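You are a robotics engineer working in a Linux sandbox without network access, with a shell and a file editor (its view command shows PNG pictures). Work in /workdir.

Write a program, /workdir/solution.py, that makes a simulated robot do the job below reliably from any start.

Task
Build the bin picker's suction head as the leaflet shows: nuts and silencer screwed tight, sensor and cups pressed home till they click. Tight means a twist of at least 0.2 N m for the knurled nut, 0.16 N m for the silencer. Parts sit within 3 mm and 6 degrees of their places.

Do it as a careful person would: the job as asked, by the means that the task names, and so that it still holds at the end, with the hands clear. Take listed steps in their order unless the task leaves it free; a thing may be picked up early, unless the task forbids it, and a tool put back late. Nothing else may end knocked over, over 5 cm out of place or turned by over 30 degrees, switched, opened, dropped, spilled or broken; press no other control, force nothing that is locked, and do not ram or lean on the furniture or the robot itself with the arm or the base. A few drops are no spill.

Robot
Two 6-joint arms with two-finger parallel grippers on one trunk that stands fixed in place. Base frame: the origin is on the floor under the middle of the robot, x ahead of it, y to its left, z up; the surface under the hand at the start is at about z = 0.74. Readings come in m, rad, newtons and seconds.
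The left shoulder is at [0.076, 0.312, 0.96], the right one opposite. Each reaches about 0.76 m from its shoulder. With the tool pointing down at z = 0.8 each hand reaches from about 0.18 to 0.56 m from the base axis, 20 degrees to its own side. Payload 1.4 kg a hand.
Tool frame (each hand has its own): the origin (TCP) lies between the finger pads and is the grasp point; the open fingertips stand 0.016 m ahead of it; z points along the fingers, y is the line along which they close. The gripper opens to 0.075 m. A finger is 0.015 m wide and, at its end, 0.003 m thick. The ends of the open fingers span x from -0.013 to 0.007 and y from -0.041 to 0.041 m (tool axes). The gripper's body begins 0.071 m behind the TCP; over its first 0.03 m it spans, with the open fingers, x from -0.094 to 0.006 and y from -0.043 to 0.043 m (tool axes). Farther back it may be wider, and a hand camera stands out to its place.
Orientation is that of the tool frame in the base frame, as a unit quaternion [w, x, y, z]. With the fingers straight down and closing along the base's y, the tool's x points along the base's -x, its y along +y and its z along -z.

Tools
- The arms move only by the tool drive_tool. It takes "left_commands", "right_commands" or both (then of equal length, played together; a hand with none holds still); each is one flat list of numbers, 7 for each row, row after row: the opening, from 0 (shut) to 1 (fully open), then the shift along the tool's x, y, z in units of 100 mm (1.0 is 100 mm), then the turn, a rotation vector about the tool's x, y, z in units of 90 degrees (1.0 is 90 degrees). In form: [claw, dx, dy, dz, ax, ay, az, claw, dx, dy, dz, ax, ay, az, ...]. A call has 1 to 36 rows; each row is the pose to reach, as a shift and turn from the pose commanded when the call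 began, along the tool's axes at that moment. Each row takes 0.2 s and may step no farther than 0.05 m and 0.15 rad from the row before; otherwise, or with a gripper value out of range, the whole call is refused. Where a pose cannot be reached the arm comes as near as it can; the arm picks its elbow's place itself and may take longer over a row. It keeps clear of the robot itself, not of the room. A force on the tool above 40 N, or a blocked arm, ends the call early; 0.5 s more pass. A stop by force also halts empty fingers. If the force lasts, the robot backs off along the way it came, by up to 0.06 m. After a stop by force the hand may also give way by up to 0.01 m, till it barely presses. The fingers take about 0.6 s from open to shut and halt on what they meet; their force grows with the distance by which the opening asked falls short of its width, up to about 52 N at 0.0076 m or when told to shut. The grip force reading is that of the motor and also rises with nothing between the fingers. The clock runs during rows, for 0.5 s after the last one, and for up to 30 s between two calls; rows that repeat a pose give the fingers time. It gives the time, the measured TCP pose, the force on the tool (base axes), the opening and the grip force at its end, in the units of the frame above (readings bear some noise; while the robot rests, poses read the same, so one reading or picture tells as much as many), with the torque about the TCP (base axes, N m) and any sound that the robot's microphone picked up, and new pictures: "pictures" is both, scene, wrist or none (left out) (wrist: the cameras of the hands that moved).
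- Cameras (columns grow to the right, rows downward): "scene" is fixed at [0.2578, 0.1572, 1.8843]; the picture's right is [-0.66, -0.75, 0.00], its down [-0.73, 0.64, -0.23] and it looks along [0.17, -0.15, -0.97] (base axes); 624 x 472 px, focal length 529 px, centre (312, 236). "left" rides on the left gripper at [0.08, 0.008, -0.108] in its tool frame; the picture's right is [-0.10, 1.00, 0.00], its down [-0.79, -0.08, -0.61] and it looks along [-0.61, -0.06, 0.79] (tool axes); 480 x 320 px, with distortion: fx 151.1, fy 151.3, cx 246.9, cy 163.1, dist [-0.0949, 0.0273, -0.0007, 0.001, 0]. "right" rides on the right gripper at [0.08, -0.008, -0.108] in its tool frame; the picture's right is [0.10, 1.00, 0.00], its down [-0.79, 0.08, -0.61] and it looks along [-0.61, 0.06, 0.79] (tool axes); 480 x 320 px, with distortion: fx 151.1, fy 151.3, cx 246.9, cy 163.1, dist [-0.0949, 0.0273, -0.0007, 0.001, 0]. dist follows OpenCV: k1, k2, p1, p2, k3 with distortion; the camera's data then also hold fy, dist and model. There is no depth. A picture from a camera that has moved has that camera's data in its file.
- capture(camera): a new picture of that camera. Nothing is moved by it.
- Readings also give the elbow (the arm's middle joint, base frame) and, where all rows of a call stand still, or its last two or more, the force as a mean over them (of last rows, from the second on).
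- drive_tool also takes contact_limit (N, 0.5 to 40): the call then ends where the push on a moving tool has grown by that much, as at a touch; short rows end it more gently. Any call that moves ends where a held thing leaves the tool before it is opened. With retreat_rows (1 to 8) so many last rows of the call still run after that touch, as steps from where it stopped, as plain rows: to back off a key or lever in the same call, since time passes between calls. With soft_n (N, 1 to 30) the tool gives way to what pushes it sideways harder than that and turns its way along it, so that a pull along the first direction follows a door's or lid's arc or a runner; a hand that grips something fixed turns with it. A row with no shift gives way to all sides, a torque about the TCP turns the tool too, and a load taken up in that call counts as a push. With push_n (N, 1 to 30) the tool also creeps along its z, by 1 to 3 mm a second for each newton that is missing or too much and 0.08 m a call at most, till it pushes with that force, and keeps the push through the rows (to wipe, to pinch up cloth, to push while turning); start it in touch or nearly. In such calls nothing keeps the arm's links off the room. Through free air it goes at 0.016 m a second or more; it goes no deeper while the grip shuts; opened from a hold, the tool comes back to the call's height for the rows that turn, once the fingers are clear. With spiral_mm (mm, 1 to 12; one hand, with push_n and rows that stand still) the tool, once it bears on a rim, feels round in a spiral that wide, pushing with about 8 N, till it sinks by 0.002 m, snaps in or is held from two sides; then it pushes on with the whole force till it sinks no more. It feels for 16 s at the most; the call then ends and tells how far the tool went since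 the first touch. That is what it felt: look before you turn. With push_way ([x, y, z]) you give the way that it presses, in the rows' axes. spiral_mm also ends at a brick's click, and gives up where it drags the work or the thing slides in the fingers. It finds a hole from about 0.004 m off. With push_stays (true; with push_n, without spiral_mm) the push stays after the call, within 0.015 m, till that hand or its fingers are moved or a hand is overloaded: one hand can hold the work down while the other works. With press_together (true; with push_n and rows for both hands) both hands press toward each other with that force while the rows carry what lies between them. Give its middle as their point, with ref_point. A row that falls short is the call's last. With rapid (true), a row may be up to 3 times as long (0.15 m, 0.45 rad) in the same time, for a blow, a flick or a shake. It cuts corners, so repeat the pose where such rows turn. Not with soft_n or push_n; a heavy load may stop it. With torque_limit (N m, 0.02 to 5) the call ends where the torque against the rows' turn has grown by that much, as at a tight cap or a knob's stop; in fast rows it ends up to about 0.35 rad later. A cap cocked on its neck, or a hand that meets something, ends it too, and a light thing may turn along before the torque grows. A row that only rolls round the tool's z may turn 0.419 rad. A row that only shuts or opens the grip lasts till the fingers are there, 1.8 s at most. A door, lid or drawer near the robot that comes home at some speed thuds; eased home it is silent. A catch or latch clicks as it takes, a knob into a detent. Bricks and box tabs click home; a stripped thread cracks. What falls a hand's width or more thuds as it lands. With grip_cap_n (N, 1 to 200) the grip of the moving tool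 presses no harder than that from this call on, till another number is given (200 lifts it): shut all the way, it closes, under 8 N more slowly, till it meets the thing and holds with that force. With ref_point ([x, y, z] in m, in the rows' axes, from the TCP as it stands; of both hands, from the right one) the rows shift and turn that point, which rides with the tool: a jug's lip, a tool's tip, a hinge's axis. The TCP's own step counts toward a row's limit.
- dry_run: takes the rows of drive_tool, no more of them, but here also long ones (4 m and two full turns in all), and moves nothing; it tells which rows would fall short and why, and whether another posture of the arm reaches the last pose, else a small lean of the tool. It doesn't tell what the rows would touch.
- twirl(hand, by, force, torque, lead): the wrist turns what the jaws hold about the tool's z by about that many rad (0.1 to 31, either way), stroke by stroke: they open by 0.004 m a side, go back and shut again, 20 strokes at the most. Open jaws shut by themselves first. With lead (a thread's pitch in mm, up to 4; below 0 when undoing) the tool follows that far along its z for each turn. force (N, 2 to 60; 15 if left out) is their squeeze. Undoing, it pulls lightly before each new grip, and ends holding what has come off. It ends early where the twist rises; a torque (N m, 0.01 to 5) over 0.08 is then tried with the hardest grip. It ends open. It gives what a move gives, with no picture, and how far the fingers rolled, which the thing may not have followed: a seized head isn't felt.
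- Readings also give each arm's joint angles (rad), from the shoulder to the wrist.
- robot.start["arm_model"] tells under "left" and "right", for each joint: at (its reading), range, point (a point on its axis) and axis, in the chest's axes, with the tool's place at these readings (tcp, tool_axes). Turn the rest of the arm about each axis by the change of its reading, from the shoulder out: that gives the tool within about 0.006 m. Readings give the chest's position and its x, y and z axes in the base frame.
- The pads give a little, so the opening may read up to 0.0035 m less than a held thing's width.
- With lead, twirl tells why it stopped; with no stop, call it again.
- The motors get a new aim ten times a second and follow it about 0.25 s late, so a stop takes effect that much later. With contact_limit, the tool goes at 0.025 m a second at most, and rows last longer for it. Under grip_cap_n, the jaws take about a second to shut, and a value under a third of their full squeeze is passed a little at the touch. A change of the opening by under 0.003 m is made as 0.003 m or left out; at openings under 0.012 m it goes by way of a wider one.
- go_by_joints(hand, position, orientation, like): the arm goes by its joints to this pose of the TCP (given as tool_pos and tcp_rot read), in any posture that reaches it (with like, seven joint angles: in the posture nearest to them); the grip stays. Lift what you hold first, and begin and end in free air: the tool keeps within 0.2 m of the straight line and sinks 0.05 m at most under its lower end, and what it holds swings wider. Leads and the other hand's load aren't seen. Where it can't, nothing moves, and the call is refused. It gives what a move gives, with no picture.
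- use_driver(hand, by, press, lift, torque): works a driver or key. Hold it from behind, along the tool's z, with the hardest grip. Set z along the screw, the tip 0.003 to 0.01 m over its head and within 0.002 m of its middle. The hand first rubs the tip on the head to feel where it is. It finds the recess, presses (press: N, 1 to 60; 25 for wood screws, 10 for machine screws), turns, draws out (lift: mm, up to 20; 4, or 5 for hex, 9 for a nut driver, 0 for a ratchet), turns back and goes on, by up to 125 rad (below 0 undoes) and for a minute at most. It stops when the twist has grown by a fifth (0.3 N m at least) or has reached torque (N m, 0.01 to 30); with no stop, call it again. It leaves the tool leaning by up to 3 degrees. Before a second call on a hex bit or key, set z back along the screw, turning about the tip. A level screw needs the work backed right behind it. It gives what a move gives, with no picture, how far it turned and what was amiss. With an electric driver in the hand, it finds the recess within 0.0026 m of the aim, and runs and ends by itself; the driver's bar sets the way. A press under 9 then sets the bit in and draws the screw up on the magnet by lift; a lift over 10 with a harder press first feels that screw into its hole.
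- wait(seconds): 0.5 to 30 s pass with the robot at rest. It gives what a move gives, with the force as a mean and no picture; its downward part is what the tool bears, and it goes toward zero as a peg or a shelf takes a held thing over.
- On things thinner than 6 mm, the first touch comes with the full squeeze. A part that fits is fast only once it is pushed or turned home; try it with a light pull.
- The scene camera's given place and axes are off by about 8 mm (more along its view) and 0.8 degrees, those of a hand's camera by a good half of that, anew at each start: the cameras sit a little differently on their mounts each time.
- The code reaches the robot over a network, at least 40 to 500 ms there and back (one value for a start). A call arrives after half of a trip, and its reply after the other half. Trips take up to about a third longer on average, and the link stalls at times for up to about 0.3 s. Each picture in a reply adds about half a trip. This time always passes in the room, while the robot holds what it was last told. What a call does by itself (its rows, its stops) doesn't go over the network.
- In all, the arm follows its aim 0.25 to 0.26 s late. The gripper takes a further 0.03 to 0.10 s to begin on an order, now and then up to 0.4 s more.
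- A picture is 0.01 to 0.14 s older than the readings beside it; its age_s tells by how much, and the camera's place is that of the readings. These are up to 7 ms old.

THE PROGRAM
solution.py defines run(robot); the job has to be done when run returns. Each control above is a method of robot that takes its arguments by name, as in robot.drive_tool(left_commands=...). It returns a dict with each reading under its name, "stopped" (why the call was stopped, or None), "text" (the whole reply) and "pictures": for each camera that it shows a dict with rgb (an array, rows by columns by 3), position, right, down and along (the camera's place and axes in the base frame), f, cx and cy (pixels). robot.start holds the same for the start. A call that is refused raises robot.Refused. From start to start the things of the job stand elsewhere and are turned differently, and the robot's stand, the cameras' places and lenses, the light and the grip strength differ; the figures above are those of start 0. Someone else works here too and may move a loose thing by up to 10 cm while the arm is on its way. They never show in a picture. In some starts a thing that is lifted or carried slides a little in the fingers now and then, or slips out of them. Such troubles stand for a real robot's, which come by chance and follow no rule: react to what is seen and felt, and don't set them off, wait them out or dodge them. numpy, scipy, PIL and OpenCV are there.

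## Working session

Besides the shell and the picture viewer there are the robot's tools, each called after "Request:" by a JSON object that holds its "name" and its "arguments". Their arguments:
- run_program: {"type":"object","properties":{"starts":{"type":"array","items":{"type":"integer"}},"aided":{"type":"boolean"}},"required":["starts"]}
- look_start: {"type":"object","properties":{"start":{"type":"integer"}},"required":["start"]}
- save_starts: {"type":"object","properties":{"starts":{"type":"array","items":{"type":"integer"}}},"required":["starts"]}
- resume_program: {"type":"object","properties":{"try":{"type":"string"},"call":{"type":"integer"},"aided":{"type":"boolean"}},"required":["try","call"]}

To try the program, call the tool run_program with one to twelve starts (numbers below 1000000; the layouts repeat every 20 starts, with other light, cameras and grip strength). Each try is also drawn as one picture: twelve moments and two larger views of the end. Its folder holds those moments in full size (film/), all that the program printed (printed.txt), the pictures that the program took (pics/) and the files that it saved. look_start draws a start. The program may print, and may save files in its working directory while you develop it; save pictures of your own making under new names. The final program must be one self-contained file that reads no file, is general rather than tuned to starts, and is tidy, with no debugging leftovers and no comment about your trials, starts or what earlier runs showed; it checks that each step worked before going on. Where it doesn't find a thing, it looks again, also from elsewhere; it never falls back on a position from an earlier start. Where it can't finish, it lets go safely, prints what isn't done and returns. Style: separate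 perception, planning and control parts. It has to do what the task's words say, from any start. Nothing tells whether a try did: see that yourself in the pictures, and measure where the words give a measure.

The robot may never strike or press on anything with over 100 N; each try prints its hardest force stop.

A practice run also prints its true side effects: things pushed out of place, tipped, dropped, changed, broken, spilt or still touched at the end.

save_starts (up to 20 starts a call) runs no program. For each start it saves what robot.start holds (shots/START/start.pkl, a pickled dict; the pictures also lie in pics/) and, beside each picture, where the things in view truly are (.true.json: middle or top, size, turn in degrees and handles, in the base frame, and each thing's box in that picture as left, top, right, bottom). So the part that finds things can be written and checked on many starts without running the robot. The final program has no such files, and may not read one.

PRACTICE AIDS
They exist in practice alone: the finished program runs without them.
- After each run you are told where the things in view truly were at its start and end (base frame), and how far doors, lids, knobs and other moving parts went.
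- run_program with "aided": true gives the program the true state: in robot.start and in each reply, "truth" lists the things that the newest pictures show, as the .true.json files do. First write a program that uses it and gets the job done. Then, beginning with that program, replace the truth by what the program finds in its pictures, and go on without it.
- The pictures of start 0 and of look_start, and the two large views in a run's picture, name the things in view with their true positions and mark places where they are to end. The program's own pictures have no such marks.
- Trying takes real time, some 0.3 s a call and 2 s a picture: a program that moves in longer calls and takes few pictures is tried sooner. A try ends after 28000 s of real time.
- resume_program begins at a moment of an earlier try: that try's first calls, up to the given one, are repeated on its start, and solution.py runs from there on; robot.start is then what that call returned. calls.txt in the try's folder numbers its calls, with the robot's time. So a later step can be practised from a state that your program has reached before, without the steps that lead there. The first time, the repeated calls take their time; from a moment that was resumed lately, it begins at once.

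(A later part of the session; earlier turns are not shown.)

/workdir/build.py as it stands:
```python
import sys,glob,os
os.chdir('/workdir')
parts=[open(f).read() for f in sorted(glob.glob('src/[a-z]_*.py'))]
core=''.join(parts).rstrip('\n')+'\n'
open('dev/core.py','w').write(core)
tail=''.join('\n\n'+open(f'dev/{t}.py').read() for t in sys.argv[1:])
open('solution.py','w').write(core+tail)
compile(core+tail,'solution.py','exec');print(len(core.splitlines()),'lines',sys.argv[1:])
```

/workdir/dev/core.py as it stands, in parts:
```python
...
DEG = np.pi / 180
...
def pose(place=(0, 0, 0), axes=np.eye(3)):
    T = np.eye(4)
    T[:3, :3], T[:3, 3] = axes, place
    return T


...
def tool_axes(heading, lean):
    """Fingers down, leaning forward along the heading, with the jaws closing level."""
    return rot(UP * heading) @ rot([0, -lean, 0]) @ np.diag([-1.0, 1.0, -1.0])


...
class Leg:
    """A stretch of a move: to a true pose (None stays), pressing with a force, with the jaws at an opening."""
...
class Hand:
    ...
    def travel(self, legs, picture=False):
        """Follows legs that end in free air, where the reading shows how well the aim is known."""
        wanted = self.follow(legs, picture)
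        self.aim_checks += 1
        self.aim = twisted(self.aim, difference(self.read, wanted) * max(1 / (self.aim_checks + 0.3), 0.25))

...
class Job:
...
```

```bash
cd /workdir && cat src/f_control.py src/g_job.py
```

```text
# ======================================================================================
# Control: one hand, where it truly is, and how it moves
# ======================================================================================

class Leg:
    """A stretch of a move: to a true pose (None stays), pressing with a force, with the jaws at an opening."""

    def __init__(self, goal=None, force=None, opening=None, step=45, turn=0.14, rest=0):
        self.goal, self.force, self.opening = goal, force, opening
        self.step, self.turn, self.rest = step, turn, rest


class Drift:
    """Learns, from the camera, how far the hand truly lies from where the motors read it.

    A Gaussian process: offsets of the joints and of the tool, sag under the arm's weight and the
    first joint's play, plus what nearby poses and recent looks have in common.
    """
    PLAY = 0.0045
    SPREAD = np.r_[[0.02] * 3, [0.035] * 3, [3.0] * 3, [0.03] * 3, [0.015] * 3, 0.001]
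    UNIT = np.r_[[1.0] * 3, [0.004] * 3]

    def __init__(self, arm):
        self.arm, self.looks, self.weights = arm, [], np.zeros(0)

    def describe(self, T, lag):
        _, points, _ = self.arm.solve(T)
        J, frame = self.arm.jacobian(T), np.kron(np.eye(2), T[:3, :3])
        lever = np.linalg.norm((carry(T, (-30, 0, -110)) - points[1:4])[:, :2], axis=1) / 400
        features = np.c_[J, frame, J[:, 1:4] * lever, J[:, 0] * lag / self.PLAY * 2] * self.SPREAD / self.UNIT[:, None]
        return features, np.r_[T[:3, 3], carry(T, (0, 0, -150)), carry(T, (80, 0, 0))], J[:, 0] * lag

    @staticmethod
    def covariance(a, b, looks_apart):
        common = 1.5 ** 2 * np.exp(-0.5 * (norm(a[1] - b[1]) / 150) ** 2)
        common += 0.8 ** 2 * np.exp(-norm(a[1] - b[1]) / 60 - looks_apart / 3)
        return a[0] @ b[0].T + common * np.eye(6)

    def learn(self, read, lag, true):
        at = self.describe(read, lag)
        self.looks = self.looks[-39:] + [(at, (difference(true, read) - at[2]) / self.UNIT)]
        K = np.block([[self.covariance(a, b, abs(i - j)) for j, (b, _) in enumerate(self.looks)]
                      for i, (a, _) in enumerate(self.looks)])
        self.weights = np.linalg.solve(K + 0.02 * np.eye(len(K)), np.concatenate([seen for _, seen in self.looks]))

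    def offset(self, read, lag):
        at = self.describe(read, lag)
        if not self.looks:
            return at[2]
        k = np.hstack([self.covariance(at, b, len(self.looks) - 1 - j) for j, (b, _) in enumerate(self.looks)])
        return at[2] + k @ self.weights * self.UNIT


class Hand:
    FULL = 75.0

    def __init__(self, robot, side):
        self.robot, self.side = robot, side
        self.arm = Arm(robot.start, side)
        self.drift = Drift(self.arm)
        self.lag = 0.0                      # of the first joint's link behind its motor
        self.load, self.grip = None, None   # the held thing and its pose in the tool frame
        self.weight = 0.0
        self.take(robot.start)
        self.aim, self.opening = self.read, self.width
        self.aim_checks = 0
        self.mount = inverse(self.read) @ picture_pose(self.picture)
        self.gain = 1.0

    def take(self, reply, way=None):
        w, x, y, z = reply[self.side + '_tcp_rot']
        self.read = pose(np.array(reply[self.side + '_tool_pos']) * 1000, Rotation.from_quat([x, y, z, w]).as_matrix())
        if way is not None:
            self.lag = self.lag_after([*way, self.read])
        self.reply, self.picture = reply, reply.get('pictures', {}).get(self.side)
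        self.width = reply[self.side + '_width'] * 1000
        self.force = np.array(reply.get(self.side + '_mean force', reply[self.side + '_wrist_force']))
        self.moment = np.array(reply[self.side + '_moment'])
        self.put(twisted(self.read, self.drift.offset(self.read, self.lag)))

    def put(self, true):
        self.true = true
        if self.load:
            self.load.T = true @ self.grip

    def lag_after(self, readings):
        lag = self.lag
        for step in np.diff([self.arm.azimuth(T) for T in readings]):
            lag = np.clip(lag - step, -Drift.PLAY / 2, Drift.PLAY / 2)
        return lag

    def reading_for(self, goal, way=()):
        """What the motors will read when the hand truly is at the goal."""
        wanted = twisted(goal, difference(self.read, self.true))
        for _ in range(2):
            lag = self.lag_after([self.read, *way, wanted])
            wanted = twisted(wanted, difference(goal, twisted(wanted, self.drift.offset(wanted, lag))))
        return wanted

    def follow(self, legs, picture=False, **options):
        """Runs the legs in one go. Returns the reading that the last leg should end with."""
        aims, openings, way = [self.aim], [self.opening], [self.read]
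        for leg in legs:
            wanted = way[-1] if leg.goal is None else self.reading_for(leg.goal, way[1:])
            point = carry(wanted @ self.grip, (0, 0, 0)) if self.load else carry(wanted, PINCH)
            aim = aims[-1] if leg.goal is None and leg.force is None else self.arm.aim_for(
                wanted, way[-1], UP * self.weight + (0 if leg.force is None else np.array(leg.force)), point)
            rows = between(aims[-1], aim, leg.step, leg.turn) + [aim] * leg.rest
            aims, way = aims + rows, way + [wanted]
            openings += [openings[-1] if leg.opening is None else leg.opening] * len(rows)
        for first in range(1, len(aims), 36):
            rows, last = [], min(first + 36, len(aims))
            for T, opening in zip(aims[first:last], openings[first:last]):
                step = inverse(self.aim) @ T
                rows += [np.clip(opening / self.FULL, 0, 1), *(step[:3, 3] / 100), *(rotvec(step[:3, :3]) / (90 * DEG))]
            reply = self.robot.drive_tool(**{self.side + '_commands': [float(x) for x in rows]},
                                          pictures='wrist' if picture and last == len(aims) else 'none', **options)
            self.aim, self.opening = aims[last - 1], openings[last - 1]
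            self.take(reply, way[:-1])
            if reply['stopped']:
                self.aim, self.aim_checks = self.read, 0
                raise Trouble(f"the {self.side} arm was stopped: {reply['stopped']}")
        return way[-1]

    def travel(self, legs, picture=False):
        """Follows legs that end in free air, where the reading shows how well the aim is known."""
        wanted = self.follow(legs, picture)
        self.aim_checks += 1
        self.aim = twisted(self.aim, difference(self.read, wanted) * max(1 / (self.aim_checks + 0.3), 0.25))

    def view(self, doubt):
        """The newest picture, with the gripper and its load as what hides things in it."""
        riders = [(gripper_solids(self.width), inverse(self.mount))]
        if self.load:
            riders.append((self.load.shapes, inverse(self.mount) @ self.grip))
        return View(self.picture, self.true @ self.mount, doubt, self.true[:3, 3], self.gain, riders)

    def seen_at(self, view):
        self.put(view.T @ inverse(self.mount))
        self.drift.learn(self.read, self.lag, self.true)


# ======================================================================================
# The job
# ======================================================================================

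class Part:
    """How a kind of thing is held: the pinch's height over its foot, its width there, the squeeze, its weight."""

    def __init__(self, pinch, width, squeeze, weight=0.0):
        self.pinch, self.width, self.squeeze, self.weight = pinch, width, squeeze, weight


PARTS = {'filter': Part(24, 18, 25), 'nozzle': Part(36, 13, 25, 0.3), 'sensor': Part(40, 18, 200, 0.3),
         'nut': Part(13, 28, 25, 0.2), 'silencer': Part(31, 32, 25, 0.2),
         'large cup': Part(32, 36, 25), 'small cup': Part(32, 27, 25),
         'gasket': Part(8, 19, 200, 0.5), 'plate': Part(28, 48, 200, 2.5)}
PECKS = np.r_[np.zeros((2, 3)), circle(6)[0][[0, 3, 1, 4, 2, 5]], 1.8 * circle(6)[0][[2, 5, 1, 4, 0, 3]]]


class Job:
    def __init__(self, robot):
        self.left, self.right = Hand(robot, 'left'), Hand(robot, 'right')
        self.bench = Bench()

    @property
    def manifold(self):
        return self.bench.one('manifold')

    def on_manifold(self, y, z):
        return self.manifold.T @ pose((0, y, z))

    def others(self, thing):
        return [other for other in self.bench.things if other is not thing]

    # ---- moving ----------------------------------------------------------------------

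    def park(self, hand):
        side = np.sign(hand.arm.base[1])
        goal = pose((hand.arm.base[0] + 280, hand.arm.base[1] + side * 110, TABLE + 220), tool_axes(side * 10 * DEG, 15 * DEG))
        if norm(difference(hand.true, goal)[:3]) > 40:
            self.go(hand, goal, picture=False)

    def go(self, hand, goal, opening=None, picture=True):
        """Up, over the things and down to the goal."""
        points = hand_points(opening or hand.opening, hand.load, hand.grip)
        start = shifted(hand.true, UP * 16) if hand.true[2, 3] < TABLE + 150 else hand.true
        way = route(hand.arm, start, goal, points, self.others(hand.load))
        legs = [Leg(start, step=8)] + [Leg(T, opening=opening) for T in way[:-1]] + [Leg(goal, opening=opening, step=20, rest=1)]
        hand.travel(legs, picture)

    def settle(self, hand, goal, anchor, loose=None, within=(1.2, 2.5), tries=3):
        """Moves to the goal (a function, as looks refine it) till the camera shows the hand there."""
        for _ in range(tries):
            hand.follow([Leg(goal(), step=6, rest=1)], picture=True)
            self.look_with_load(hand) if hand.load else self.bench.look(hand, anchor, loose)
            off = difference(hand.true, goal())
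            if norm(off[:2]) < within[0] and abs(off[2]) < within[1] and norm(off[3:]) < 1.2 * DEG:
                return True
        return False

    # ---- taking and leaving ----------------------------------------------------------

    def pick(self, hand, thing, grasp, room=13):
        """Takes the thing; grasp is the tool's pose for where the thing is believed to be."""
        part, anchor = PARTS[thing.kind], thing.home or self.manifold
        long = thing.kind in HALF_LENGTHS
        loose = {} if thing.home else {thing: (5, 5, 0, 0, 0, 0.03 * long)}
        relative = inverse(thing.T) @ grasp
        self.go(hand, shifted(grasp, UP * 30), part.width + room)
        self.bench.look(hand, anchor, loose)
        self.settle(hand, lambda: thing.T @ relative, anchor, loose, (1.8, 2))
        hand.follow([Leg(opening=0, rest=3)], picture=True, grip_cap_n=part.squeeze)
        self.bench.look(hand, anchor, loose)
        if abs(hand.width - part.width + 1.5) > 4:
            raise Trouble(f'the jaws closed to {hand.width:.0f} mm on the {thing.kind}')
        grip = inverse(hand.true) @ thing.T
        pinch = carry(grip, (0, 0, part.pinch))
        grip = twisted(grip, np.r_[0, -pinch[1], 0, np.cross(grip[:3, 2], grip[:3, 2] * [1, 0, 1])], pinch)
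        hand.load, hand.grip, hand.weight, thing.home = thing, grip, part.weight, None

    def holding_at(self, hand, foot, heading=None):
        """The tool's pose that puts the load's foot at a pose; a round load may be turned to the heading."""
        T = foot @ inverse(hand.grip)
        return T if heading is None else turned(T, wrap(heading - yaw_of(T)), foot[:3, 3])

    def look_with_load(self, hand):
        self.bench.look(hand, self.manifold)
        long = hand.load.kind in HALF_LENGTHS
        grip, shown = self.bench.inspect_load(hand, (2, 0.3, 2, 0.02, 0.04, 0.02) if long else (1.5, 0.3, 1.5, 0.01, 0.04, 0.01))
        if shown > 0.45:
            hand.grip = grip
            hand.put(hand.true)
        return shown

    def release(self, hand, room=9):
        thing, hand.weight = hand.load, 0.0
        opening = hand.width + room
        hand.follow([Leg(hand.true, rest=1), Leg(opening=opening, rest=2), Leg(shifted(hand.true, UP * 28), step=10, rest=1)], picture=True)
        hand.load = None
        return thing

    def enter(self, hand, mouth, heading, depth, push=2.5):
        """Brings the load's foot depth below the mouth (a pose) of its hole or pin, pecking till it finds it."""
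        def at(height):
            return self.holding_at(hand, shifted(mouth, UP * height + aside), heading)

        def sunk():
            self.bench.look(hand, self.manifold)
            return mouth[2, 3] - hand.load.place[2]

        aside = np.zeros(3)
        self.go(hand, at(20))
        self.look_with_load(hand)
        for aside in PECKS:
            self.settle(hand, lambda: at(6), self.manifold, within=(1.3, 4), tries=2)
            hand.follow([Leg(at(-1), step=2.5), Leg(at(-2), -UP * push, step=4, rest=1)], picture=True)
            if sunk() > 1.2:
                if hand.load.place[2] > mouth[2, 3] - depth:
                    hand.follow([Leg(at(-depth), -UP * push, step=4, rest=1)], picture=True)
                if sunk() > depth - 1:
                    return
            hand.follow([Leg(shifted(hand.true, UP * 14), step=6)])
        raise Trouble(f'the {hand.load.kind} does not go in')

    def transfer_plan(self, hand, thing, target):
        part = PARTS[thing.kind]
        return plan_transfer(hand.arm, thing.place + UP * part.pinch, target + UP * part.pinch,
                             (part.width + 13, part.width + 8), self.others(thing))

    # ---- the leaflet's steps ---------------------------------------------------------

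    def seat_filter(self, hand, thing, y):
        mouth = self.on_manifold(y, DECK)
        _, grasp, place = self.transfer_plan(hand, thing, mouth[:3, 3] - UP * 8)
        self.pick(hand, thing, grasp)
        self.enter(hand, mouth, yaw_of(place), 5)
        self.release(hand)
        thing.T, thing.home = self.on_manifold(y, DECK - 16), self.manifold
        self.bench.look(hand, self.manifold)

    def set_down(self, hand, place, heading):
        foot = pose(place)
        self.go(hand, self.holding_at(hand, shifted(foot, UP * 15), heading))
        self.bench.look(hand, self.manifold)
        hand.follow([Leg(self.holding_at(hand, shifted(foot, -UP * 2), heading), step=3, rest=1)])
        thing = self.release(hand, 20)
        thing.T = pose(np.r_[place[:2], TABLE])
        self.bench.look(hand, self.manifold, {thing: (4, 4, 0, 0, 0, 0)})

    def screw_down(self, hand, thing, seat, lean, headings, tight):
        """Turns the held thing, which stands on its thread, stroke by stroke till it is tight."""
        part, (first, last) = PARTS[thing.kind], headings
        grip, loose = seat[:3, 3] + UP * (part.pinch + 1), {thing: (0, 0, 3, 0, 0, 0)}

        def turn(start, end, force=None, place=grip):
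            return [Leg(T, force, turn=0.149) for T in swing(place, lean, start, end)] + [Leg(rest=1)]

        def go_back(heading):
            return [Leg(hand.true), Leg(opening=part.width + 11, rest=1), *turn(yaw_of(hand.true), heading)]

        hand.follow(turn(first, last, -UP * 2.5, np.r_[grip[:2], carry(hand.true, PINCH)[2]]), picture=True)
        self.bench.look(hand, self.manifold)
        thing.T = pose(np.r_[grip[:2], thing.place[2]])
        hand.load, hand.weight, thing.home = None, 0.0, self.manifold
        for stroke in range(45):
            hand.follow(go_back(first), picture=stroke % 4 == 0)
            if stroke % 4 == 0:
                self.bench.look(hand, self.manifold, loose)
            hand.follow([Leg(opening=0, rest=3), *turn(first, last, -UP * 2 * (stroke < 5))], grip_cap_n=35)
            thing.T = shifted(thing.T, -UP * min(1.25 * (first - last) / (2 * np.pi), thing.place[2] - seat[2, 3]))
            if hand.moment[2] < 0.15:
                continue
            heading = (first + last) / 2 + 20 * DEG
            hand.follow([*go_back(heading), Leg(opening=0, rest=3)], picture=True, grip_cap_n=200)
            self.bench.look(hand, self.manifold, loose)
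            for step in range(8):
                hand.follow(turn(heading - step * 5 * DEG, heading - (step + 1) * 5 * DEG))
                if hand.moment[2] > tight:
                    hand.follow([Leg(hand.true), Leg(opening=part.width + 11, rest=2),
                                 Leg(shifted(hand.true, UP * 28), step=10, rest=1)], picture=True)
                    self.bench.look(hand, self.manifold, loose)
                    return
        raise Trouble(f'the {thing.kind} does not get tight')
```

```bash
cd /workdir && cat dev/devlib.py dev/x6.py dev/x11.py dev/x12.py dev/replay.py sheet.py
```

```text
# ---- dev helpers
import pickle,time,os,sys,traceback
np.set_printoptions(suppress=True,linewidth=220,formatter={'float':lambda x:f'{x:.1f}'})
LOG=[];LOOKS=[]
NAMES={'filter cartridge':'filter','ejector nozzle':'nozzle','gasket':'gasket','cup plate':'plate','knurled nut':'nut','silencer':'silencer','proximity sensor':'sensor','large suction cup':'large cup','small suction cup':'small cup'}
class Spy:
    def __init__(s,robot):
        s.r=robot;s.start=robot.start;s.Refused=robot.Refused;s.n=0;s.last=robot.start;s.truth=robot.start.get('truth');s.t0=time.time()
        s.keep('start',{},robot.start)
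    job=None
    def snap(s):
        if s.job: SNAPS[s.n]=pickle.dumps(s.job)
    def keep(s,name,kw,r):
        LOG.append((name,kw,{k:({c:{a:b for a,b in p.items() if a!='rgb'} for c,p in v.items()} if k=='pictures' else v) for k,v in r.items()},time.time()-s.t0))
        for c,p in r.get('pictures',{}).items(): p['call']=s.n;p['cam']=c
    def __getattr__(s,name):
        f=getattr(s.r,name)
        def g(**kw):
            s.snap();s.n+=1;r=f(**kw);s.last=r;s.keep(name,kw,r)
            if r.get('truth') and r.get('pictures'): s.truth=r['truth']
            return r
        return g
def true_of(robot,thing):
    ts=[t for t in (robot.truth or []) if NAMES.get(t['name'])==thing.kind]
    if not ts: return None
    c=carry(thing.T,(0,0,thing.height/2))
    t=min(ts,key=lambda t:norm(np.array(t['centre'])*1e3-c))
    return np.array(t['centre'])*1e3,c,t
def tell(robot,hand,tag,thing=None,goal=None):
    s=f'[{robot.n}] {hand.side[0]} {tag} w={hand.width:.1f} F={hand.force} Mz={hand.moment[2]:.2f}'
    if goal is not None:
        d=difference(hand.true,goal);s+=f' off={d[:3]} {d[3:]/DEG}'
    if thing is not None and hand.picture is not None:
        r=true_of(robot,thing)
        if r: s+=f' TRUE={r[0].round().astype(int)} {r[2]["tilt"]}/{r[2]["yaw"]:.0f} e-t={r[1]-r[0]}'
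    if robot.last.get('stopped'): s+=' STOP '+str(robot.last['stopped'])
    print(s)
def truth_bench(robot,truth):
    b=Bench()
    for t in truth:
        k=NAMES.get(t['name'])
        if k: b.things.append(Thing(k,pose([t['centre'][0]*1e3,t['centre'][1]*1e3,t['foot_top_z'][0]*1e3],rot(UP*(t['yaw']+90)*DEG))))
    o=b.one('nozzle').place-[476,-222,744]
    for k,p in(('manifold',(565.8,49.8)),('rack',(476,-285)),('tray',(476,385))): b.things.append(Thing(k,pose(np.r_[p,TABLE]+o)))
    for t in b.things:
        if t.kind in('filter','nozzle','sensor'): t.home=b.one('rack')
        if 'cup' in t.kind: t.home=b.one('tray')
    return b
_look=Bench.look
def look(self,hand,anchor,loose=None):
    pred=hand.true;t0=time.time()
    rec=dict(call=hand.picture['call'],side=hand.side,pic={k:v for k,v in hand.picture.items() if k!='rgb'},pred=pred,read=hand.read,lag=hand.lag,mount=hand.mount,gain=hand.gain,width=hand.width,grip=hand.grip,load=self.things.index(hand.load) if hand.load else None,
             things=[(t.kind,t.T,self.things.index(t.home) if t.home else None) for t in self.things],anchor=self.things.index(anchor),loose={self.things.index(t):d for t,d in (loose or {}).items()})
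    LOOKS.append(rec)
    r=_look(self,hand,anchor,loose);rec['true']=hand.true
    d=difference(hand.true,pred)
    if VERBOSE: print(f'   look {rec["call"]} {anchor.kind} q={r[anchor]:.2f} surprise={d[:3]} {d[3:]/DEG}',*[f'{t.kind}:{r[t]:.2f}' for t in loose or {}],f'{time.time()-t0:.2f}s')
    return r
Bench.look=look
VERBOSE=True
def save(): ROBOT.snap();pickle.dump((LOG,LOOKS),open('log.pkl','wb'));pickle.dump(SNAPS,open('snaps.pkl','wb'))
_follow=Hand.follow
def follow(self,legs,picture=False,**o):
    try: return _follow(self,legs,picture,**o)
    finally:
        self.goal=next((l.goal for l in legs[::-1] if l.goal is not None),None);self.who=sys._getframe(1).f_code.co_name
        if self.who=='travel': self.who=sys._getframe(2).f_code.co_name
        if not picture: tell(self.robot,self,self.who,None,self.goal)
        snd=[l for l in self.reply['text'].splitlines() if not l.startswith(('left_','right_','chest','time_s','right joints','left joints'))]
        if snd: print('      TEXT',snd)
Hand.follow=follow
_look2=Bench.look
def look2(self,hand,anchor,loose=None):
    global VERBOSE
    VERBOSE=False;pred=hand.true
    r=_look2(self,hand,anchor,loose)
    tell(hand.robot,hand,getattr(hand,'who','')+f' q={r[anchor]:.2f} sur={difference(hand.true,pred)[:3]} '+' '.join(f'{t.kind}:{r[t]:.2f}' for t in loose or {}),hand.load or next(iter(loose or {}),None),getattr(hand,'goal',None))
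    return r
Bench.look=look2
import types
_m=types.ModuleType('core');sys.modules['core']=_m
for _n,_c in list(globals().items()):
    if isinstance(_c,type) and _c.__module__==__name__: _c.__module__='core';setattr(_m,_n,_c)
Hand.__getstate__=lambda h:{k:v for k,v in h.__dict__.items() if k not in('robot','reply','picture')}
Job.__getstate__=lambda h:{k:v for k,v in h.__dict__.items() if k not in('robot',)}
_names={id(v):k for k,v in MODELS.items()}
Thing.__getstate__=lambda t:dict(t.__dict__,shapes=_names.get(id(t.shapes),t.shapes))
def _ss(t,d): t.__dict__.update(d);t.shapes=MODELS[d['shapes']] if isinstance(d['shapes'],str) else d['shapes']
Thing.__setstate__=_ss
SNAPS={}
def mark(name): print(f'######## {name} call {ROBOT.n} t={ROBOT.last["time_s"]:.0f}')
def restore(robot,run,call):
    job=pickle.loads(pickle.load(open(f'/workdir/runs/{run}/snaps.pkl','rb'))[call]);robot.n=call;LOG[0][1]['n0']=call
    for p in robot.start.get('pictures',{}).values(): p['call']=call
    for h in(job.left,job.right): h.robot=robot;h.reply=robot.start;h.picture=robot.start.get('pictures',{}).get(h.side)
    job.robot=robot;robot.job=job
    return job
def truth_job(robot,start):
    robot.job=job=Job(robot);job.bench=b=truth_bench(robot,pickle.load(open(f'/workdir/dev/truth{start%20}.pkl','rb')))
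    for h,s in((job.left,1),(job.right,-1)):
        pics=[h.picture];h.travel([Leg(pose((400,300*s,930),tool_axes(-10*DEG*s,15*DEG)),rest=1)],True);pics.append(h.picture)
        h.mount=fit_mount(pics,h.mount,h.width,1.0);b.look(h,b.one('tray' if s>0 else 'rack'))
        if s>0: job.park(h)
    return job
def start_no(): return int(os.getcwd().split('start')[-1].split('_')[0])
def run(robot):
    global ROBOT
    ROBOT=robot=Spy(robot)
    try: exp(robot)
    except Exception: traceback.print_exc(file=sys.stdout)
    finally: save()

_lwl=Job.look_with_load
def lwl(self,hand):
    g=hand.grip;q=_lwl(self,hand);d=difference(hand.true@hand.grip,hand.true@g)
    r=true_of(hand.robot,hand.load)
    print(f'      load q={q:.2f} moved={d[:3]} {d[3:]/DEG} foot={hand.load.place} rv={rotvec(hand.load.T[:3,:3])/DEG}',f'e-t={r[1]-r[0]}' if r else '')
    return q
Job.look_with_load=lwl
def pick_long(job,hand,t,spot,opening,target,hover,push):
    b=job.bench
    _,grasp=plan_long_transfer(hand.arm,t,target,[np.array(spot)],opening,[x for x in job.others(t) if x.kind!='filter'])
    rel=inverse(t.T)@grasp;loose={t:(5,5,0,0,0,0.03)};anchor=b.one('rack' if hand.side=='right' else 'tray')
    job.go(hand,shifted(grasp,UP*30),opening);b.look(hand,anchor,loose)
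    job.settle(hand,lambda:shifted(t.T@rel,UP*hover),anchor,loose,(1.5,2.5))
    hand.follow([Leg(t.T@rel,-UP*push,step=3,rest=1)],True);b.look(hand,anchor,loose)
    hand.follow([Leg(opening=0,rest=3)],True,grip_cap_n=200);b.look(hand,anchor,loose)
    hand.load,hand.grip,hand.weight=t,inverse(hand.true)@t.T,PARTS[t.kind].weight
    hand.follow([Leg(shifted(hand.true,UP*25),step=5,rest=1)],True);job.look_with_load(hand)
def exp(robot):
    job=truth_job(robot,start_no());b=job.bench;L,R=job.left,job.right
    n=b.one('nozzle');spot=np.array([400.,-60,TABLE])
    _,grasp,place=job.transfer_plan(R,n,spot);job.pick(R,n,grasp);job.set_down(R,spot,yaw_of(place));job.park(R)
    mouth=job.on_manifold(PORT,PORT_TOP)
    _,grasp,place=job.transfer_plan(L,n,mouth[:3,3]-UP*10);job.pick(L,n,grasp);job.enter(L,mouth,yaw_of(place),6)
    job.release(L);n.T=job.on_manifold(PORT,DECK-16);n.home=job.manifold;b.look(L,job.manifold);job.park(L)
    for f,y in zip(sorted(b.all('filter'),key=lambda t:-t.place[1]),(60,20,-20,-60)): job.seat_filter(R,f,y)
    mark('filters')
    g=b.one('gasket')
    pick_long(job,R,g,(0,0,0.3),36,job.on_manifold(0,DECK+10),8,2.0)
    mark('gasket up')
    job.enter(R,job.on_manifold(0,STUD_TOP),None,10,2.0)
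    R.follow([Leg(job.holding_at(R,job.on_manifold(0,DECK+11)),step=3,rest=1)],True);job.look_with_load(R)
    job.release(R,14);g.T=job.on_manifold(0,DECK);b.look(R,job.manifold,{g:(1,1,5,0.03,0.03,0.01)});job.park(R)
    mark('gasket')
    p=b.one('plate')
    pick_long(job,L,p,(0,0,19.8),64,job.on_manifold(0,DECK+4),14,0.0)
    mark('plate up')
    job.enter(L,job.on_manifold(0,STUD_TOP),None,10,2.0)
    L.follow([Leg(job.holding_at(L,job.on_manifold(0,DECK+2)),step=3,rest=1)],True);job.look_with_load(L)
    job.release(L,14);p.T=job.on_manifold(0,DECK+4);b.look(L,job.manifold,{p:(1,1,5,0.03,0.03,0.01)})
    mark('plate')
def exp(robot):
    job=restore(robot,'012_start10',140);b=job.bench;L,R=job.left,job.right
    n=max(b.all('nut'),key=lambda t:t.place[1]);n.home=job.manifold
    L.follow([Leg(L.true),Leg(opening=39,rest=2),Leg(shifted(L.true,UP*28),step=10,rest=1)]);job.park(L)
    n=min(b.all('nut'),key=lambda t:t.place[1]);mouth=job.on_manifold(-104,STUD_TOP)
    c,grasp,lean,hs=plan_screwing(R.arm,n.place+UP*13,mouth[:3,3]+UP*5,41,job.others(n));print(c,lean/DEG,np.array(hs)/DEG)
    job.pick(R,n,grasp);job.enter(R,mouth,hs[0],2.5);mark('nut on')
    job.screw_down(R,n,job.on_manifold(-104,DECK+20),lean,hs,0.34);job.park(R);mark('nuts')
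    n=b.one('silencer');mouth=job.on_manifold(PORT,DECK+24)
    c,grasp,lean,hs=plan_screwing(L.arm,n.place+UP*31,mouth[:3,3]+UP*10,45,job.others(n));print(c,lean/DEG,np.array(hs)/DEG)
    job.pick(L,n,grasp);job.enter(L,mouth,hs[0],8)
    L.follow([Leg(job.holding_at(L,job.on_manifold(PORT,DECK+4),hs[0]),-UP*2,step=3,rest=1)],True);job.look_with_load(L);mark('silencer on')
    job.screw_down(L,n,job.on_manifold(PORT,DECK),lean,hs,0.28);mark('silencer')
def press_test(job,hand,mouth,heading,forces):
    for f in forces:
        T=job.holding_at(hand,pose(np.r_[mouth[:2,3],hand.load.place[2]-1]),heading)
        hand.follow([Leg(T,-UP*f,step=8,rest=2)],True);print('   force',f);job.bench.look(hand,job.manifold)
        if 'heard' in hand.reply['text']: break
def exp(robot):
    job=restore(robot,'014_start10',267);b=job.bench;L,R=job.left,job.right;s=b.one('sensor');mouth=job.on_manifold(SOCKET,DECK)
    R.follow([Leg(R.true,step=15,rest=1)]);job.release(R);s.home=job.manifold;s.T=pose(np.r_[mouth[:2,3],s.place[2]]);b.look(R,job.manifold,{s:(0,0,3,0,0,0)});job.park(R);mark('sensor')
    for kind,ys in(('small cup',(20,-20)),('large cup',(60,-60))):
      for s,y in zip(sorted(b.all(kind),key=lambda t:t.place[1]),ys[::-1]):
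        mouth=job.on_manifold(y,DECK+34)
        c,grasp,place=job.transfer_plan(L,s,mouth[:3,3]-UP*10);print(c,np.degrees(np.arccos(-grasp[2,2])),yaw_of(place)/DEG)
        job.pick(L,s,grasp);mark('cup up');job.enter(L,mouth,yaw_of(place),2.5);mark('cup on')
        press_test(job,L,mouth,yaw_of(place),(5,8,11,14,17,20,24))
        L.follow([Leg(L.true,step=15,rest=1)]);job.release(L);s.home=job.manifold;s.T=pose(np.r_[mouth[:2,3],s.place[2]]);b.look(L,job.manifold,{s:(0,0,3,0,0,0)});mark(kind)
import sys,glob,pickle,cv2,numpy as np,types
sys.path.insert(0,'/workdir/dev')
from core import *
np.set_printoptions(suppress=True,linewidth=220,formatter={'float':lambda x:f'{x:.2f}'})
class Run:
    def __init__(s,d):
        s.d=d if d.startswith('/') else '/workdir/runs/'+d
        s.LOG,s.LOOKS=pickle.load(open(s.d+'/log.pkl','rb'))[:2]
        s.n0=s.LOG[0][1].get('n0',0);s.files={}
        for cam in('left','right','scene'):
            fs=sorted(glob.glob(f'{s.d}/pics/*_{cam}.png'),key=lambda f:int(f.split('/')[-1].split('_')[0]))
            cs=[i+s.n0 for i,l in enumerate(s.LOG) if cam in l[2].get('pictures',{})]
            for c,f in zip(cs[::-1],fs[::-1]): s.files[c,cam]=f
    def reply(s,call): return s.LOG[call-s.n0][2]
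    def picture(s,call,cam):
        return dict(s.reply(call)['pictures'][cam],rgb=cv2.imread(s.files[call,cam])[...,::-1].copy())
    def rec(s,call): return [r for r in s.LOOKS if r['call']==call][-1]
    def scene(s,r,key='true'):
        b=Bench();b.things=[Thing(k,T) for k,T,h in r['things']]
        for t,(k,T,h) in zip(b.things,r['things']): t.home=None if h is None else b.things[h]
        h=Hand.__new__(Hand);h.side=r['side'];h.picture=s.picture(r['call'],r['side'])
        h.mount,h.gain,h.width,h.grip,h.read,h.lag=[r[k] for k in('mount','gain','width','grip','read','lag')]
        h.load=None if r['load'] is None else b.things[r['load']]
        h.drift=types.SimpleNamespace(looks=[0,0,0],learn=lambda*a:None);h.put(r.get(key,r['pred']))
        return b,h,b.things[r['anchor']],{b.things[i]:d for i,d in r['loose'].items()}
def overlay(view,things,scale=3,box=None,others=()):
    im=np.clip(view.image,0,255).astype(np.uint8)[...,::-1]
    im=cv2.resize(im,None,fx=scale,fy=scale,interpolation=cv2.INTER_CUBIC)
    e=Edges(view,things,others);o,sh=e.seek(1.5)
    for p,a,b in zip(e.pixels,o,sh):
        cv2.circle(im,tuple(np.round((p+0.5)*scale*16-8).astype(int)),16,(0,255,0) if b>5 and abs(a)<0.8 else(255,0,255),-1,cv2.LINE_AA,4)
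    if 'dist' in view.picture: im=im[::-1,::-1]
    if box: im=im[box[1]*scale:box[3]*scale,box[0]*scale:box[2]*scale]
    return np.ascontiguousarray(im)
def grid(ims,cols,out='/workdir/v/c.png'):
    ims=list(ims)
    while len(ims)%cols: ims.append(ims[0]*0)
    cv2.imwrite(out,np.vstack([np.hstack(ims[i:i+cols]) for i in range(0,len(ims),cols)]))
def show(run,calls,cols=2,scale=2,box=None,draw=True):
    ims=[]
    for c in calls:
        b,h,a,l=run.scene(run.rec(c));v=h.view((0,)*6)
        if h.load: v.riders=v.riders[:1]
        im=overlay(v,b.things if draw else [],scale,box);cv2.putText(im,str(c),(3,14),0,0.5,(0,255,255),1);ims.append(im)
    grid(ims,cols)
if __name__=='__main__':
    show(Run(sys.argv[1]),[abs(int(a)) for a in sys.argv[5:]],int(sys.argv[2]),int(sys.argv[3]),eval(sys.argv[4]),not sys.argv[5].startswith('-'))
import sys,cv2,numpy as np,glob
def sheet(fs,out='v/c.png',cols=3,s=1.3,box=None):
    ims=[]
    for f in fs:
        im=cv2.imread(f)
        if 'scene' not in f: im=im[::-1,::-1]
        if box: im=im[box[1]:box[3],box[0]:box[2]]
        im=cv2.resize(np.ascontiguousarray(im),None,fx=s,fy=s,interpolation=cv2.INTER_CUBIC)
        if ims and im.shape!=ims[0].shape: im=cv2.resize(im,ims[0].shape[1::-1])
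        cv2.putText(im,f.split('/')[-1][:-4],(3,14),0,0.5,(0,255,255),1);ims.append(im)
    while len(ims)%cols: ims.append(ims[0]*0)
    cv2.imwrite(out,np.vstack([np.hstack(ims[i:i+cols]) for i in range(0,len(ims),cols)]))
if __name__=='__main__':
    d=sys.argv[1];cols=int(sys.argv[2]);s=float(sys.argv[3]);box=eval(sys.argv[4])
    fs=[f for a in sys.argv[5:] for f in sorted(glob.glob(f'{d}/pics/{a}*.png'))]
    sheet(fs,'v/c.png',cols,s,box)
```

```bash
cd /workdir && ls shots/0 shots/0/pics && cat shots/0/pics/*scene*.true.json | head -c 6000; echo; python3 -c "
import pickle
s=pickle.load(open('shots/0/start.pkl','rb'))
for k,v in s.items():
    if k=='pictures':
        for c,p in v.items(): print(c,{a:(b if a!='rgb' else b.shape) for a,b in p.items()})
    elif k!='text': print(k,v)
"
```

```text
shots/0:
pics
start.pkl

shots/0/pics:
000_left.json
000_left.png
000_left.true.json
000_right.json
000_right.png
000_right.true.json
000_scene.json
000_scene.png
000_scene.true.json
{"time_s": 0.0, "things": [{"name": "filter cartridge", "centre": [0.476, -0.18, 0.757], "size": [0.018, 0.018, 0.026], "yaw": -90.0, "tilt": 0, "foot_top_z": [0.744, 0.77], "box": [353, 172, 362, 182]}, {"name": "filter cartridge", "centre": [0.476, -0.264, 0.757], "size": [0.018, 0.018, 0.026], "yaw": -90.0, "tilt": 0, "foot_top_z": [0.744, 0.77], "box": [380, 148, 390, 159]}, {"name": "filter cartridge", "centre": [0.476, -0.306, 0.757], "size": [0.018, 0.018, 0.026], "yaw": -90.0, "tilt": 0, "foot_top_z": [0.744, 0.77], "box": [394, 137, 403, 148]}, {"name": "filter cartridge", "centre": [0.476, -0.39, 0.757], "size": [0.018, 0.018, 0.026], "yaw": -90.0, "tilt": 0, "foot_top_z": [0.744, 0.77], "box": [420, 114, 430, 125]}, {"name": "ejector nozzle", "centre": [0.476, -0.222, 0.764], "size":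 [0.013, 0.013, 0.04], "yaw": -90.0, "tilt": 0, "foot_top_z": [0.744, 0.784], "box": [368, 159, 375, 169]}, {"name": "gasket", "centre": [0.581, -0.305, 0.756], "size": [0.24, 0.056, 0.004], "yaw": -90.0, "tilt": 0, "foot_top_z": [0.754, 0.758], "box": [320, 72, 413, 151]}, {"name": "cup plate", "centre": [0.581, 0.405, 0.769], "size": [0.24, 0.056, 0.03], "yaw": -90.0, "tilt": 0, "foot_top_z": [0.754, 0.784], "box": [63, 266, 172, 362]}, {"name": "knurled nut", "centre": [0.474, 0.149, 0.748], "size": [0.028, 0.028, 0.016], "yaw": -90.0, "tilt": 0, "foot_top_z": [0.74, 0.756], "box": [238, 267, 252, 280]}, {"name": "knurled nut", "centre": [0.425, 0.202, 0.748], "size": [0.028, 0.028, 0.016], "yaw": -63.0, "tilt": 0, "foot_top_z": [0.74, 0.756], "box": [234, 300, 247, 313]}, {"name": "silencer", "centre": [0.431, -0.02, 0.758], "size": [0.032, 0.032, 0.036], "yaw": -59.0, "tilt": 0, "foot_top_z": [0.74, 0.776], "box": [309, 229, 324, 246]}, {"name": "proximity sensor", "centre": [0.476, -0.348, 0.766], "size": [0.018, 0.018, 0.044], "yaw": -90.0, "tilt": 0, "foot_top_z": [0.744, 0.788], "box": [407, 122, 418, 136]}, {"name": "large suction cup", "centre": [0.476, 0.478, 0.763], "size": [0.036, 0.036, 0.034], "yaw": -90.0, "tilt": 0, "foot_top_z": [0.746, 0.78], "box": [108, 367, 129, 385]}, {"name": "small suction cup", "centre": [0.476, 0.416, 0.763], "size": [0.027, 0.027, 0.034], "yaw": -90.0, "tilt": 0, "foot_top_z": [0.746, 0.78], "box": [135, 349, 151, 362]}, {"name": "small suction cup", "centre": [0.476, 0.292, 0.763], "size": [0.027, 0.027, 0.034], "yaw": -90.0, "tilt": 0, "foot_top_z": [0.746, 0.78], "box": [183, 309, 197, 322]}, {"name": "large suction cup", "centre": [0.476, 0.354, 0.763], "size": [0.036, 0.036, 0.034], "yaw": -90.0, "tilt": 0, "foot_top_z":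 [0.746, 0.78], "box": [157, 326, 176, 344]}]}
stopped None
time_s 0.0
left_tool_pos [0.2452, 0.4823, 0.9953]
left_tcp_rot [0.0, -0.003, 1.0, 0.008]
left_wrist_force [0.3, -0.2, -0.1]
left_moment [-0.04, 0.03, 0.01]
left_width 0.075
left_finger_force 0.1
left_joint angles [-0.665, 0.072, 0.0, 1.689, 1.37, 1.583, -0.658]
left_elbow [0.0908, 0.3242, 1.2229]
right_tool_pos [0.2758, -0.4417, 0.9959]
right_tcp_rot [0.001, 0.001, 1.0, -0.005]
right_wrist_force [0.8, -0.5, -0.3]
right_moment [0.02, -0.01, 0.01]
right_width 0.075
right_finger_force 0.1
right_joint angles [-0.494, 0.086, 0.0, 1.674, 1.375, 1.58, -0.492]
right_elbow [0.0969, -0.3201, 1.223]
chest position [0.0, 0.0, 0.96]
chest axes [[1.0, 0.0, 0.0], [0.0, 1.0, 0.0], [0.0, 0.0, 1.0]]
scene {'position': array([0.2578, 0.1572, 1.8843]), 'right': array([-0.6609, -0.7505,  0.    ]), 'down': array([-0.7309,  0.6437, -0.227 ]), 'along': array([ 0.1703, -0.15  , -0.9739]), 'f': 529.2, 'cx': 312.0, 'cy': 236.0, 'age_s': 0.103, 'rgb': (472, 624, 3)}
right {'position': array([ 0.1959, -0.4486,  1.103 ]), 'right': array([-0.0949,  0.9954, -0.0106]), 'down': array([0.7867, 0.0814, 0.612 ]), 'along': array([ 0.61  ,  0.0497, -0.7908]), 'f': 151.1, 'cx': 246.9, 'cy': 163.1, 'fy': 151.3, 'dist': array([-0.0949,  0.0273, -0.0007,  0.001 ,  0.    ]), 'model': 'radial', 'age_s': 0.1, 'rgb': (320, 480, 3)}
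left {'position': array([0.1653, 0.4872, 1.1033]), 'right': array([0.09  , 0.9958, 0.0159]), 'down': array([ 0.7886, -0.0811,  0.6094]), 'along': array([ 0.6082, -0.0424, -0.7927]), 'f': 151.1, 'cx': 246.9, 'cy': 163.1, 'fy': 151.3, 'dist': array([-0.0949,  0.0273, -0.0007,  0.001 ,  0.    ]), 'model': 'radial', 'age_s': 0.104, 'rgb': (320, 480, 3)}
arm_model {'left': {'at': [-0.66567, 0.07208, 0.0, 1.69, 1.37078, 1.58336, -0.65816], 'range': [[-2.58309, 3.01942], [-1.53589, 2.05949], [0.0, 0.0], [0.03491, 3.05433], [-1.53589, 1.53589], [0.03491, 3.10669], [-2.05949, 2.05949]], 'point': [[0.06, 0.3, -0.0409], [0.0757, 0.3123, 0.0], [0.0757, 0.3123, 0.0], [0.0907, 0.3241, 0.2633], [0.2888, 0.4797, 0.2757], [0.3204, 0.5045, 0.202], [0.2893, 0.4806, 0.1664]], 'axis': [[0.0, 0.0, -1.0], [-0.6176, 0.7865, 0.0], [0.0, 0.0, 0.0], [-0.6176, 0.7865, 0.0], [-0.6176, 0.7865, 0.0], [0.7865, 0.6176, 0.0088], [0.0009, -0.0153, 0.9999]], 'slides': [False, False, False, False, False, False, False], 'tcp': [0.2452, 0.4823, 0.0354], 'tool_axes': [[-1.0, -0.0075, 0.0008], [-0.0075, 0.9999, 0.0153], [-0.0009, 0.0153, -0.9999]]}, 'right': {'at': [-0.4948, 0.08552, 0.0, 1.67342, 1.37602, 1.5797, -0.49218], 'range': [[-2.58309, 3.01942], [-1.53589, 2.05949], [0.0, 0.0], [0.03491, 3.05433], [-1.53589, 1.53589], [0.03491, 3.10669], [-2.05949, 2.05949]], 'point': [[0.06, -0.3, -0.0409], [0.0776, -0.3095, 0.0], [0.0776, -0.3095, 0.0], [0.0974, -0.3202, 0.263], [0.3191, -0.4398, 0.2762], [0.3543, -0.4588, 0.2024], [0.3196, -0.4404, 0.1669]], 'axis': [[0.0, 0.0, 1.0], [0.4748, 0.8801, 0.0], [0.0, 0.0, 0.0], [0.4748, 0.8801, 0.0], [0.4748, 0.8801, 0.0], [-0.8801, 0.4748, -0.0066], [0.0016, -0.011, -0.9999]], 'slides': [False, False, False, False, False, False, False], 'tcp': [0.2758, -0.4417, 0.0358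], 'tool_axes': [[-1.0, 0.0026, -0.0017], [0.0026, 0.9999, -0.011], [0.0016, -0.011, -0.9999]]}}
```

View /workdir/start0/pics/000_scene.png

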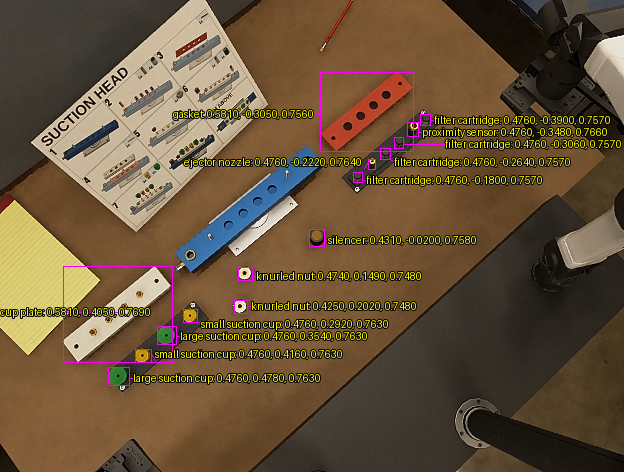

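```bash
cd /workdir && cat > dev/x13.py <<'E'
def exp(robot):
    job=Job(robot)
    for h,s in((job.left,1),(job.right,-1)):
        h.travel([Leg(pose((340,420*s,960),tool_axes(10*DEG*s,10*DEG)),opening=75,rest=1)],False)
    robot.capture(camera='scene')
    for h,s in((job.left,1),(job.right,-1)):
        for p,hd,ln in(((380,330,930),0,5),((380,190,930),-15,5),((400,40,930),-25,8)):
            h.travel([Leg(pose((p[0],p[1]*s,p[2]),tool_axes(hd*DEG*s,ln*DEG)),opening=75,rest=1)],True)
        h.travel([Leg(pose((340,420*s,960),tool_axes(10*DEG*s,10*DEG)),rest=1)],False)
E
python3 build.py devlib x13
```

```text
1031 lines ['devlib', 'x13']
```

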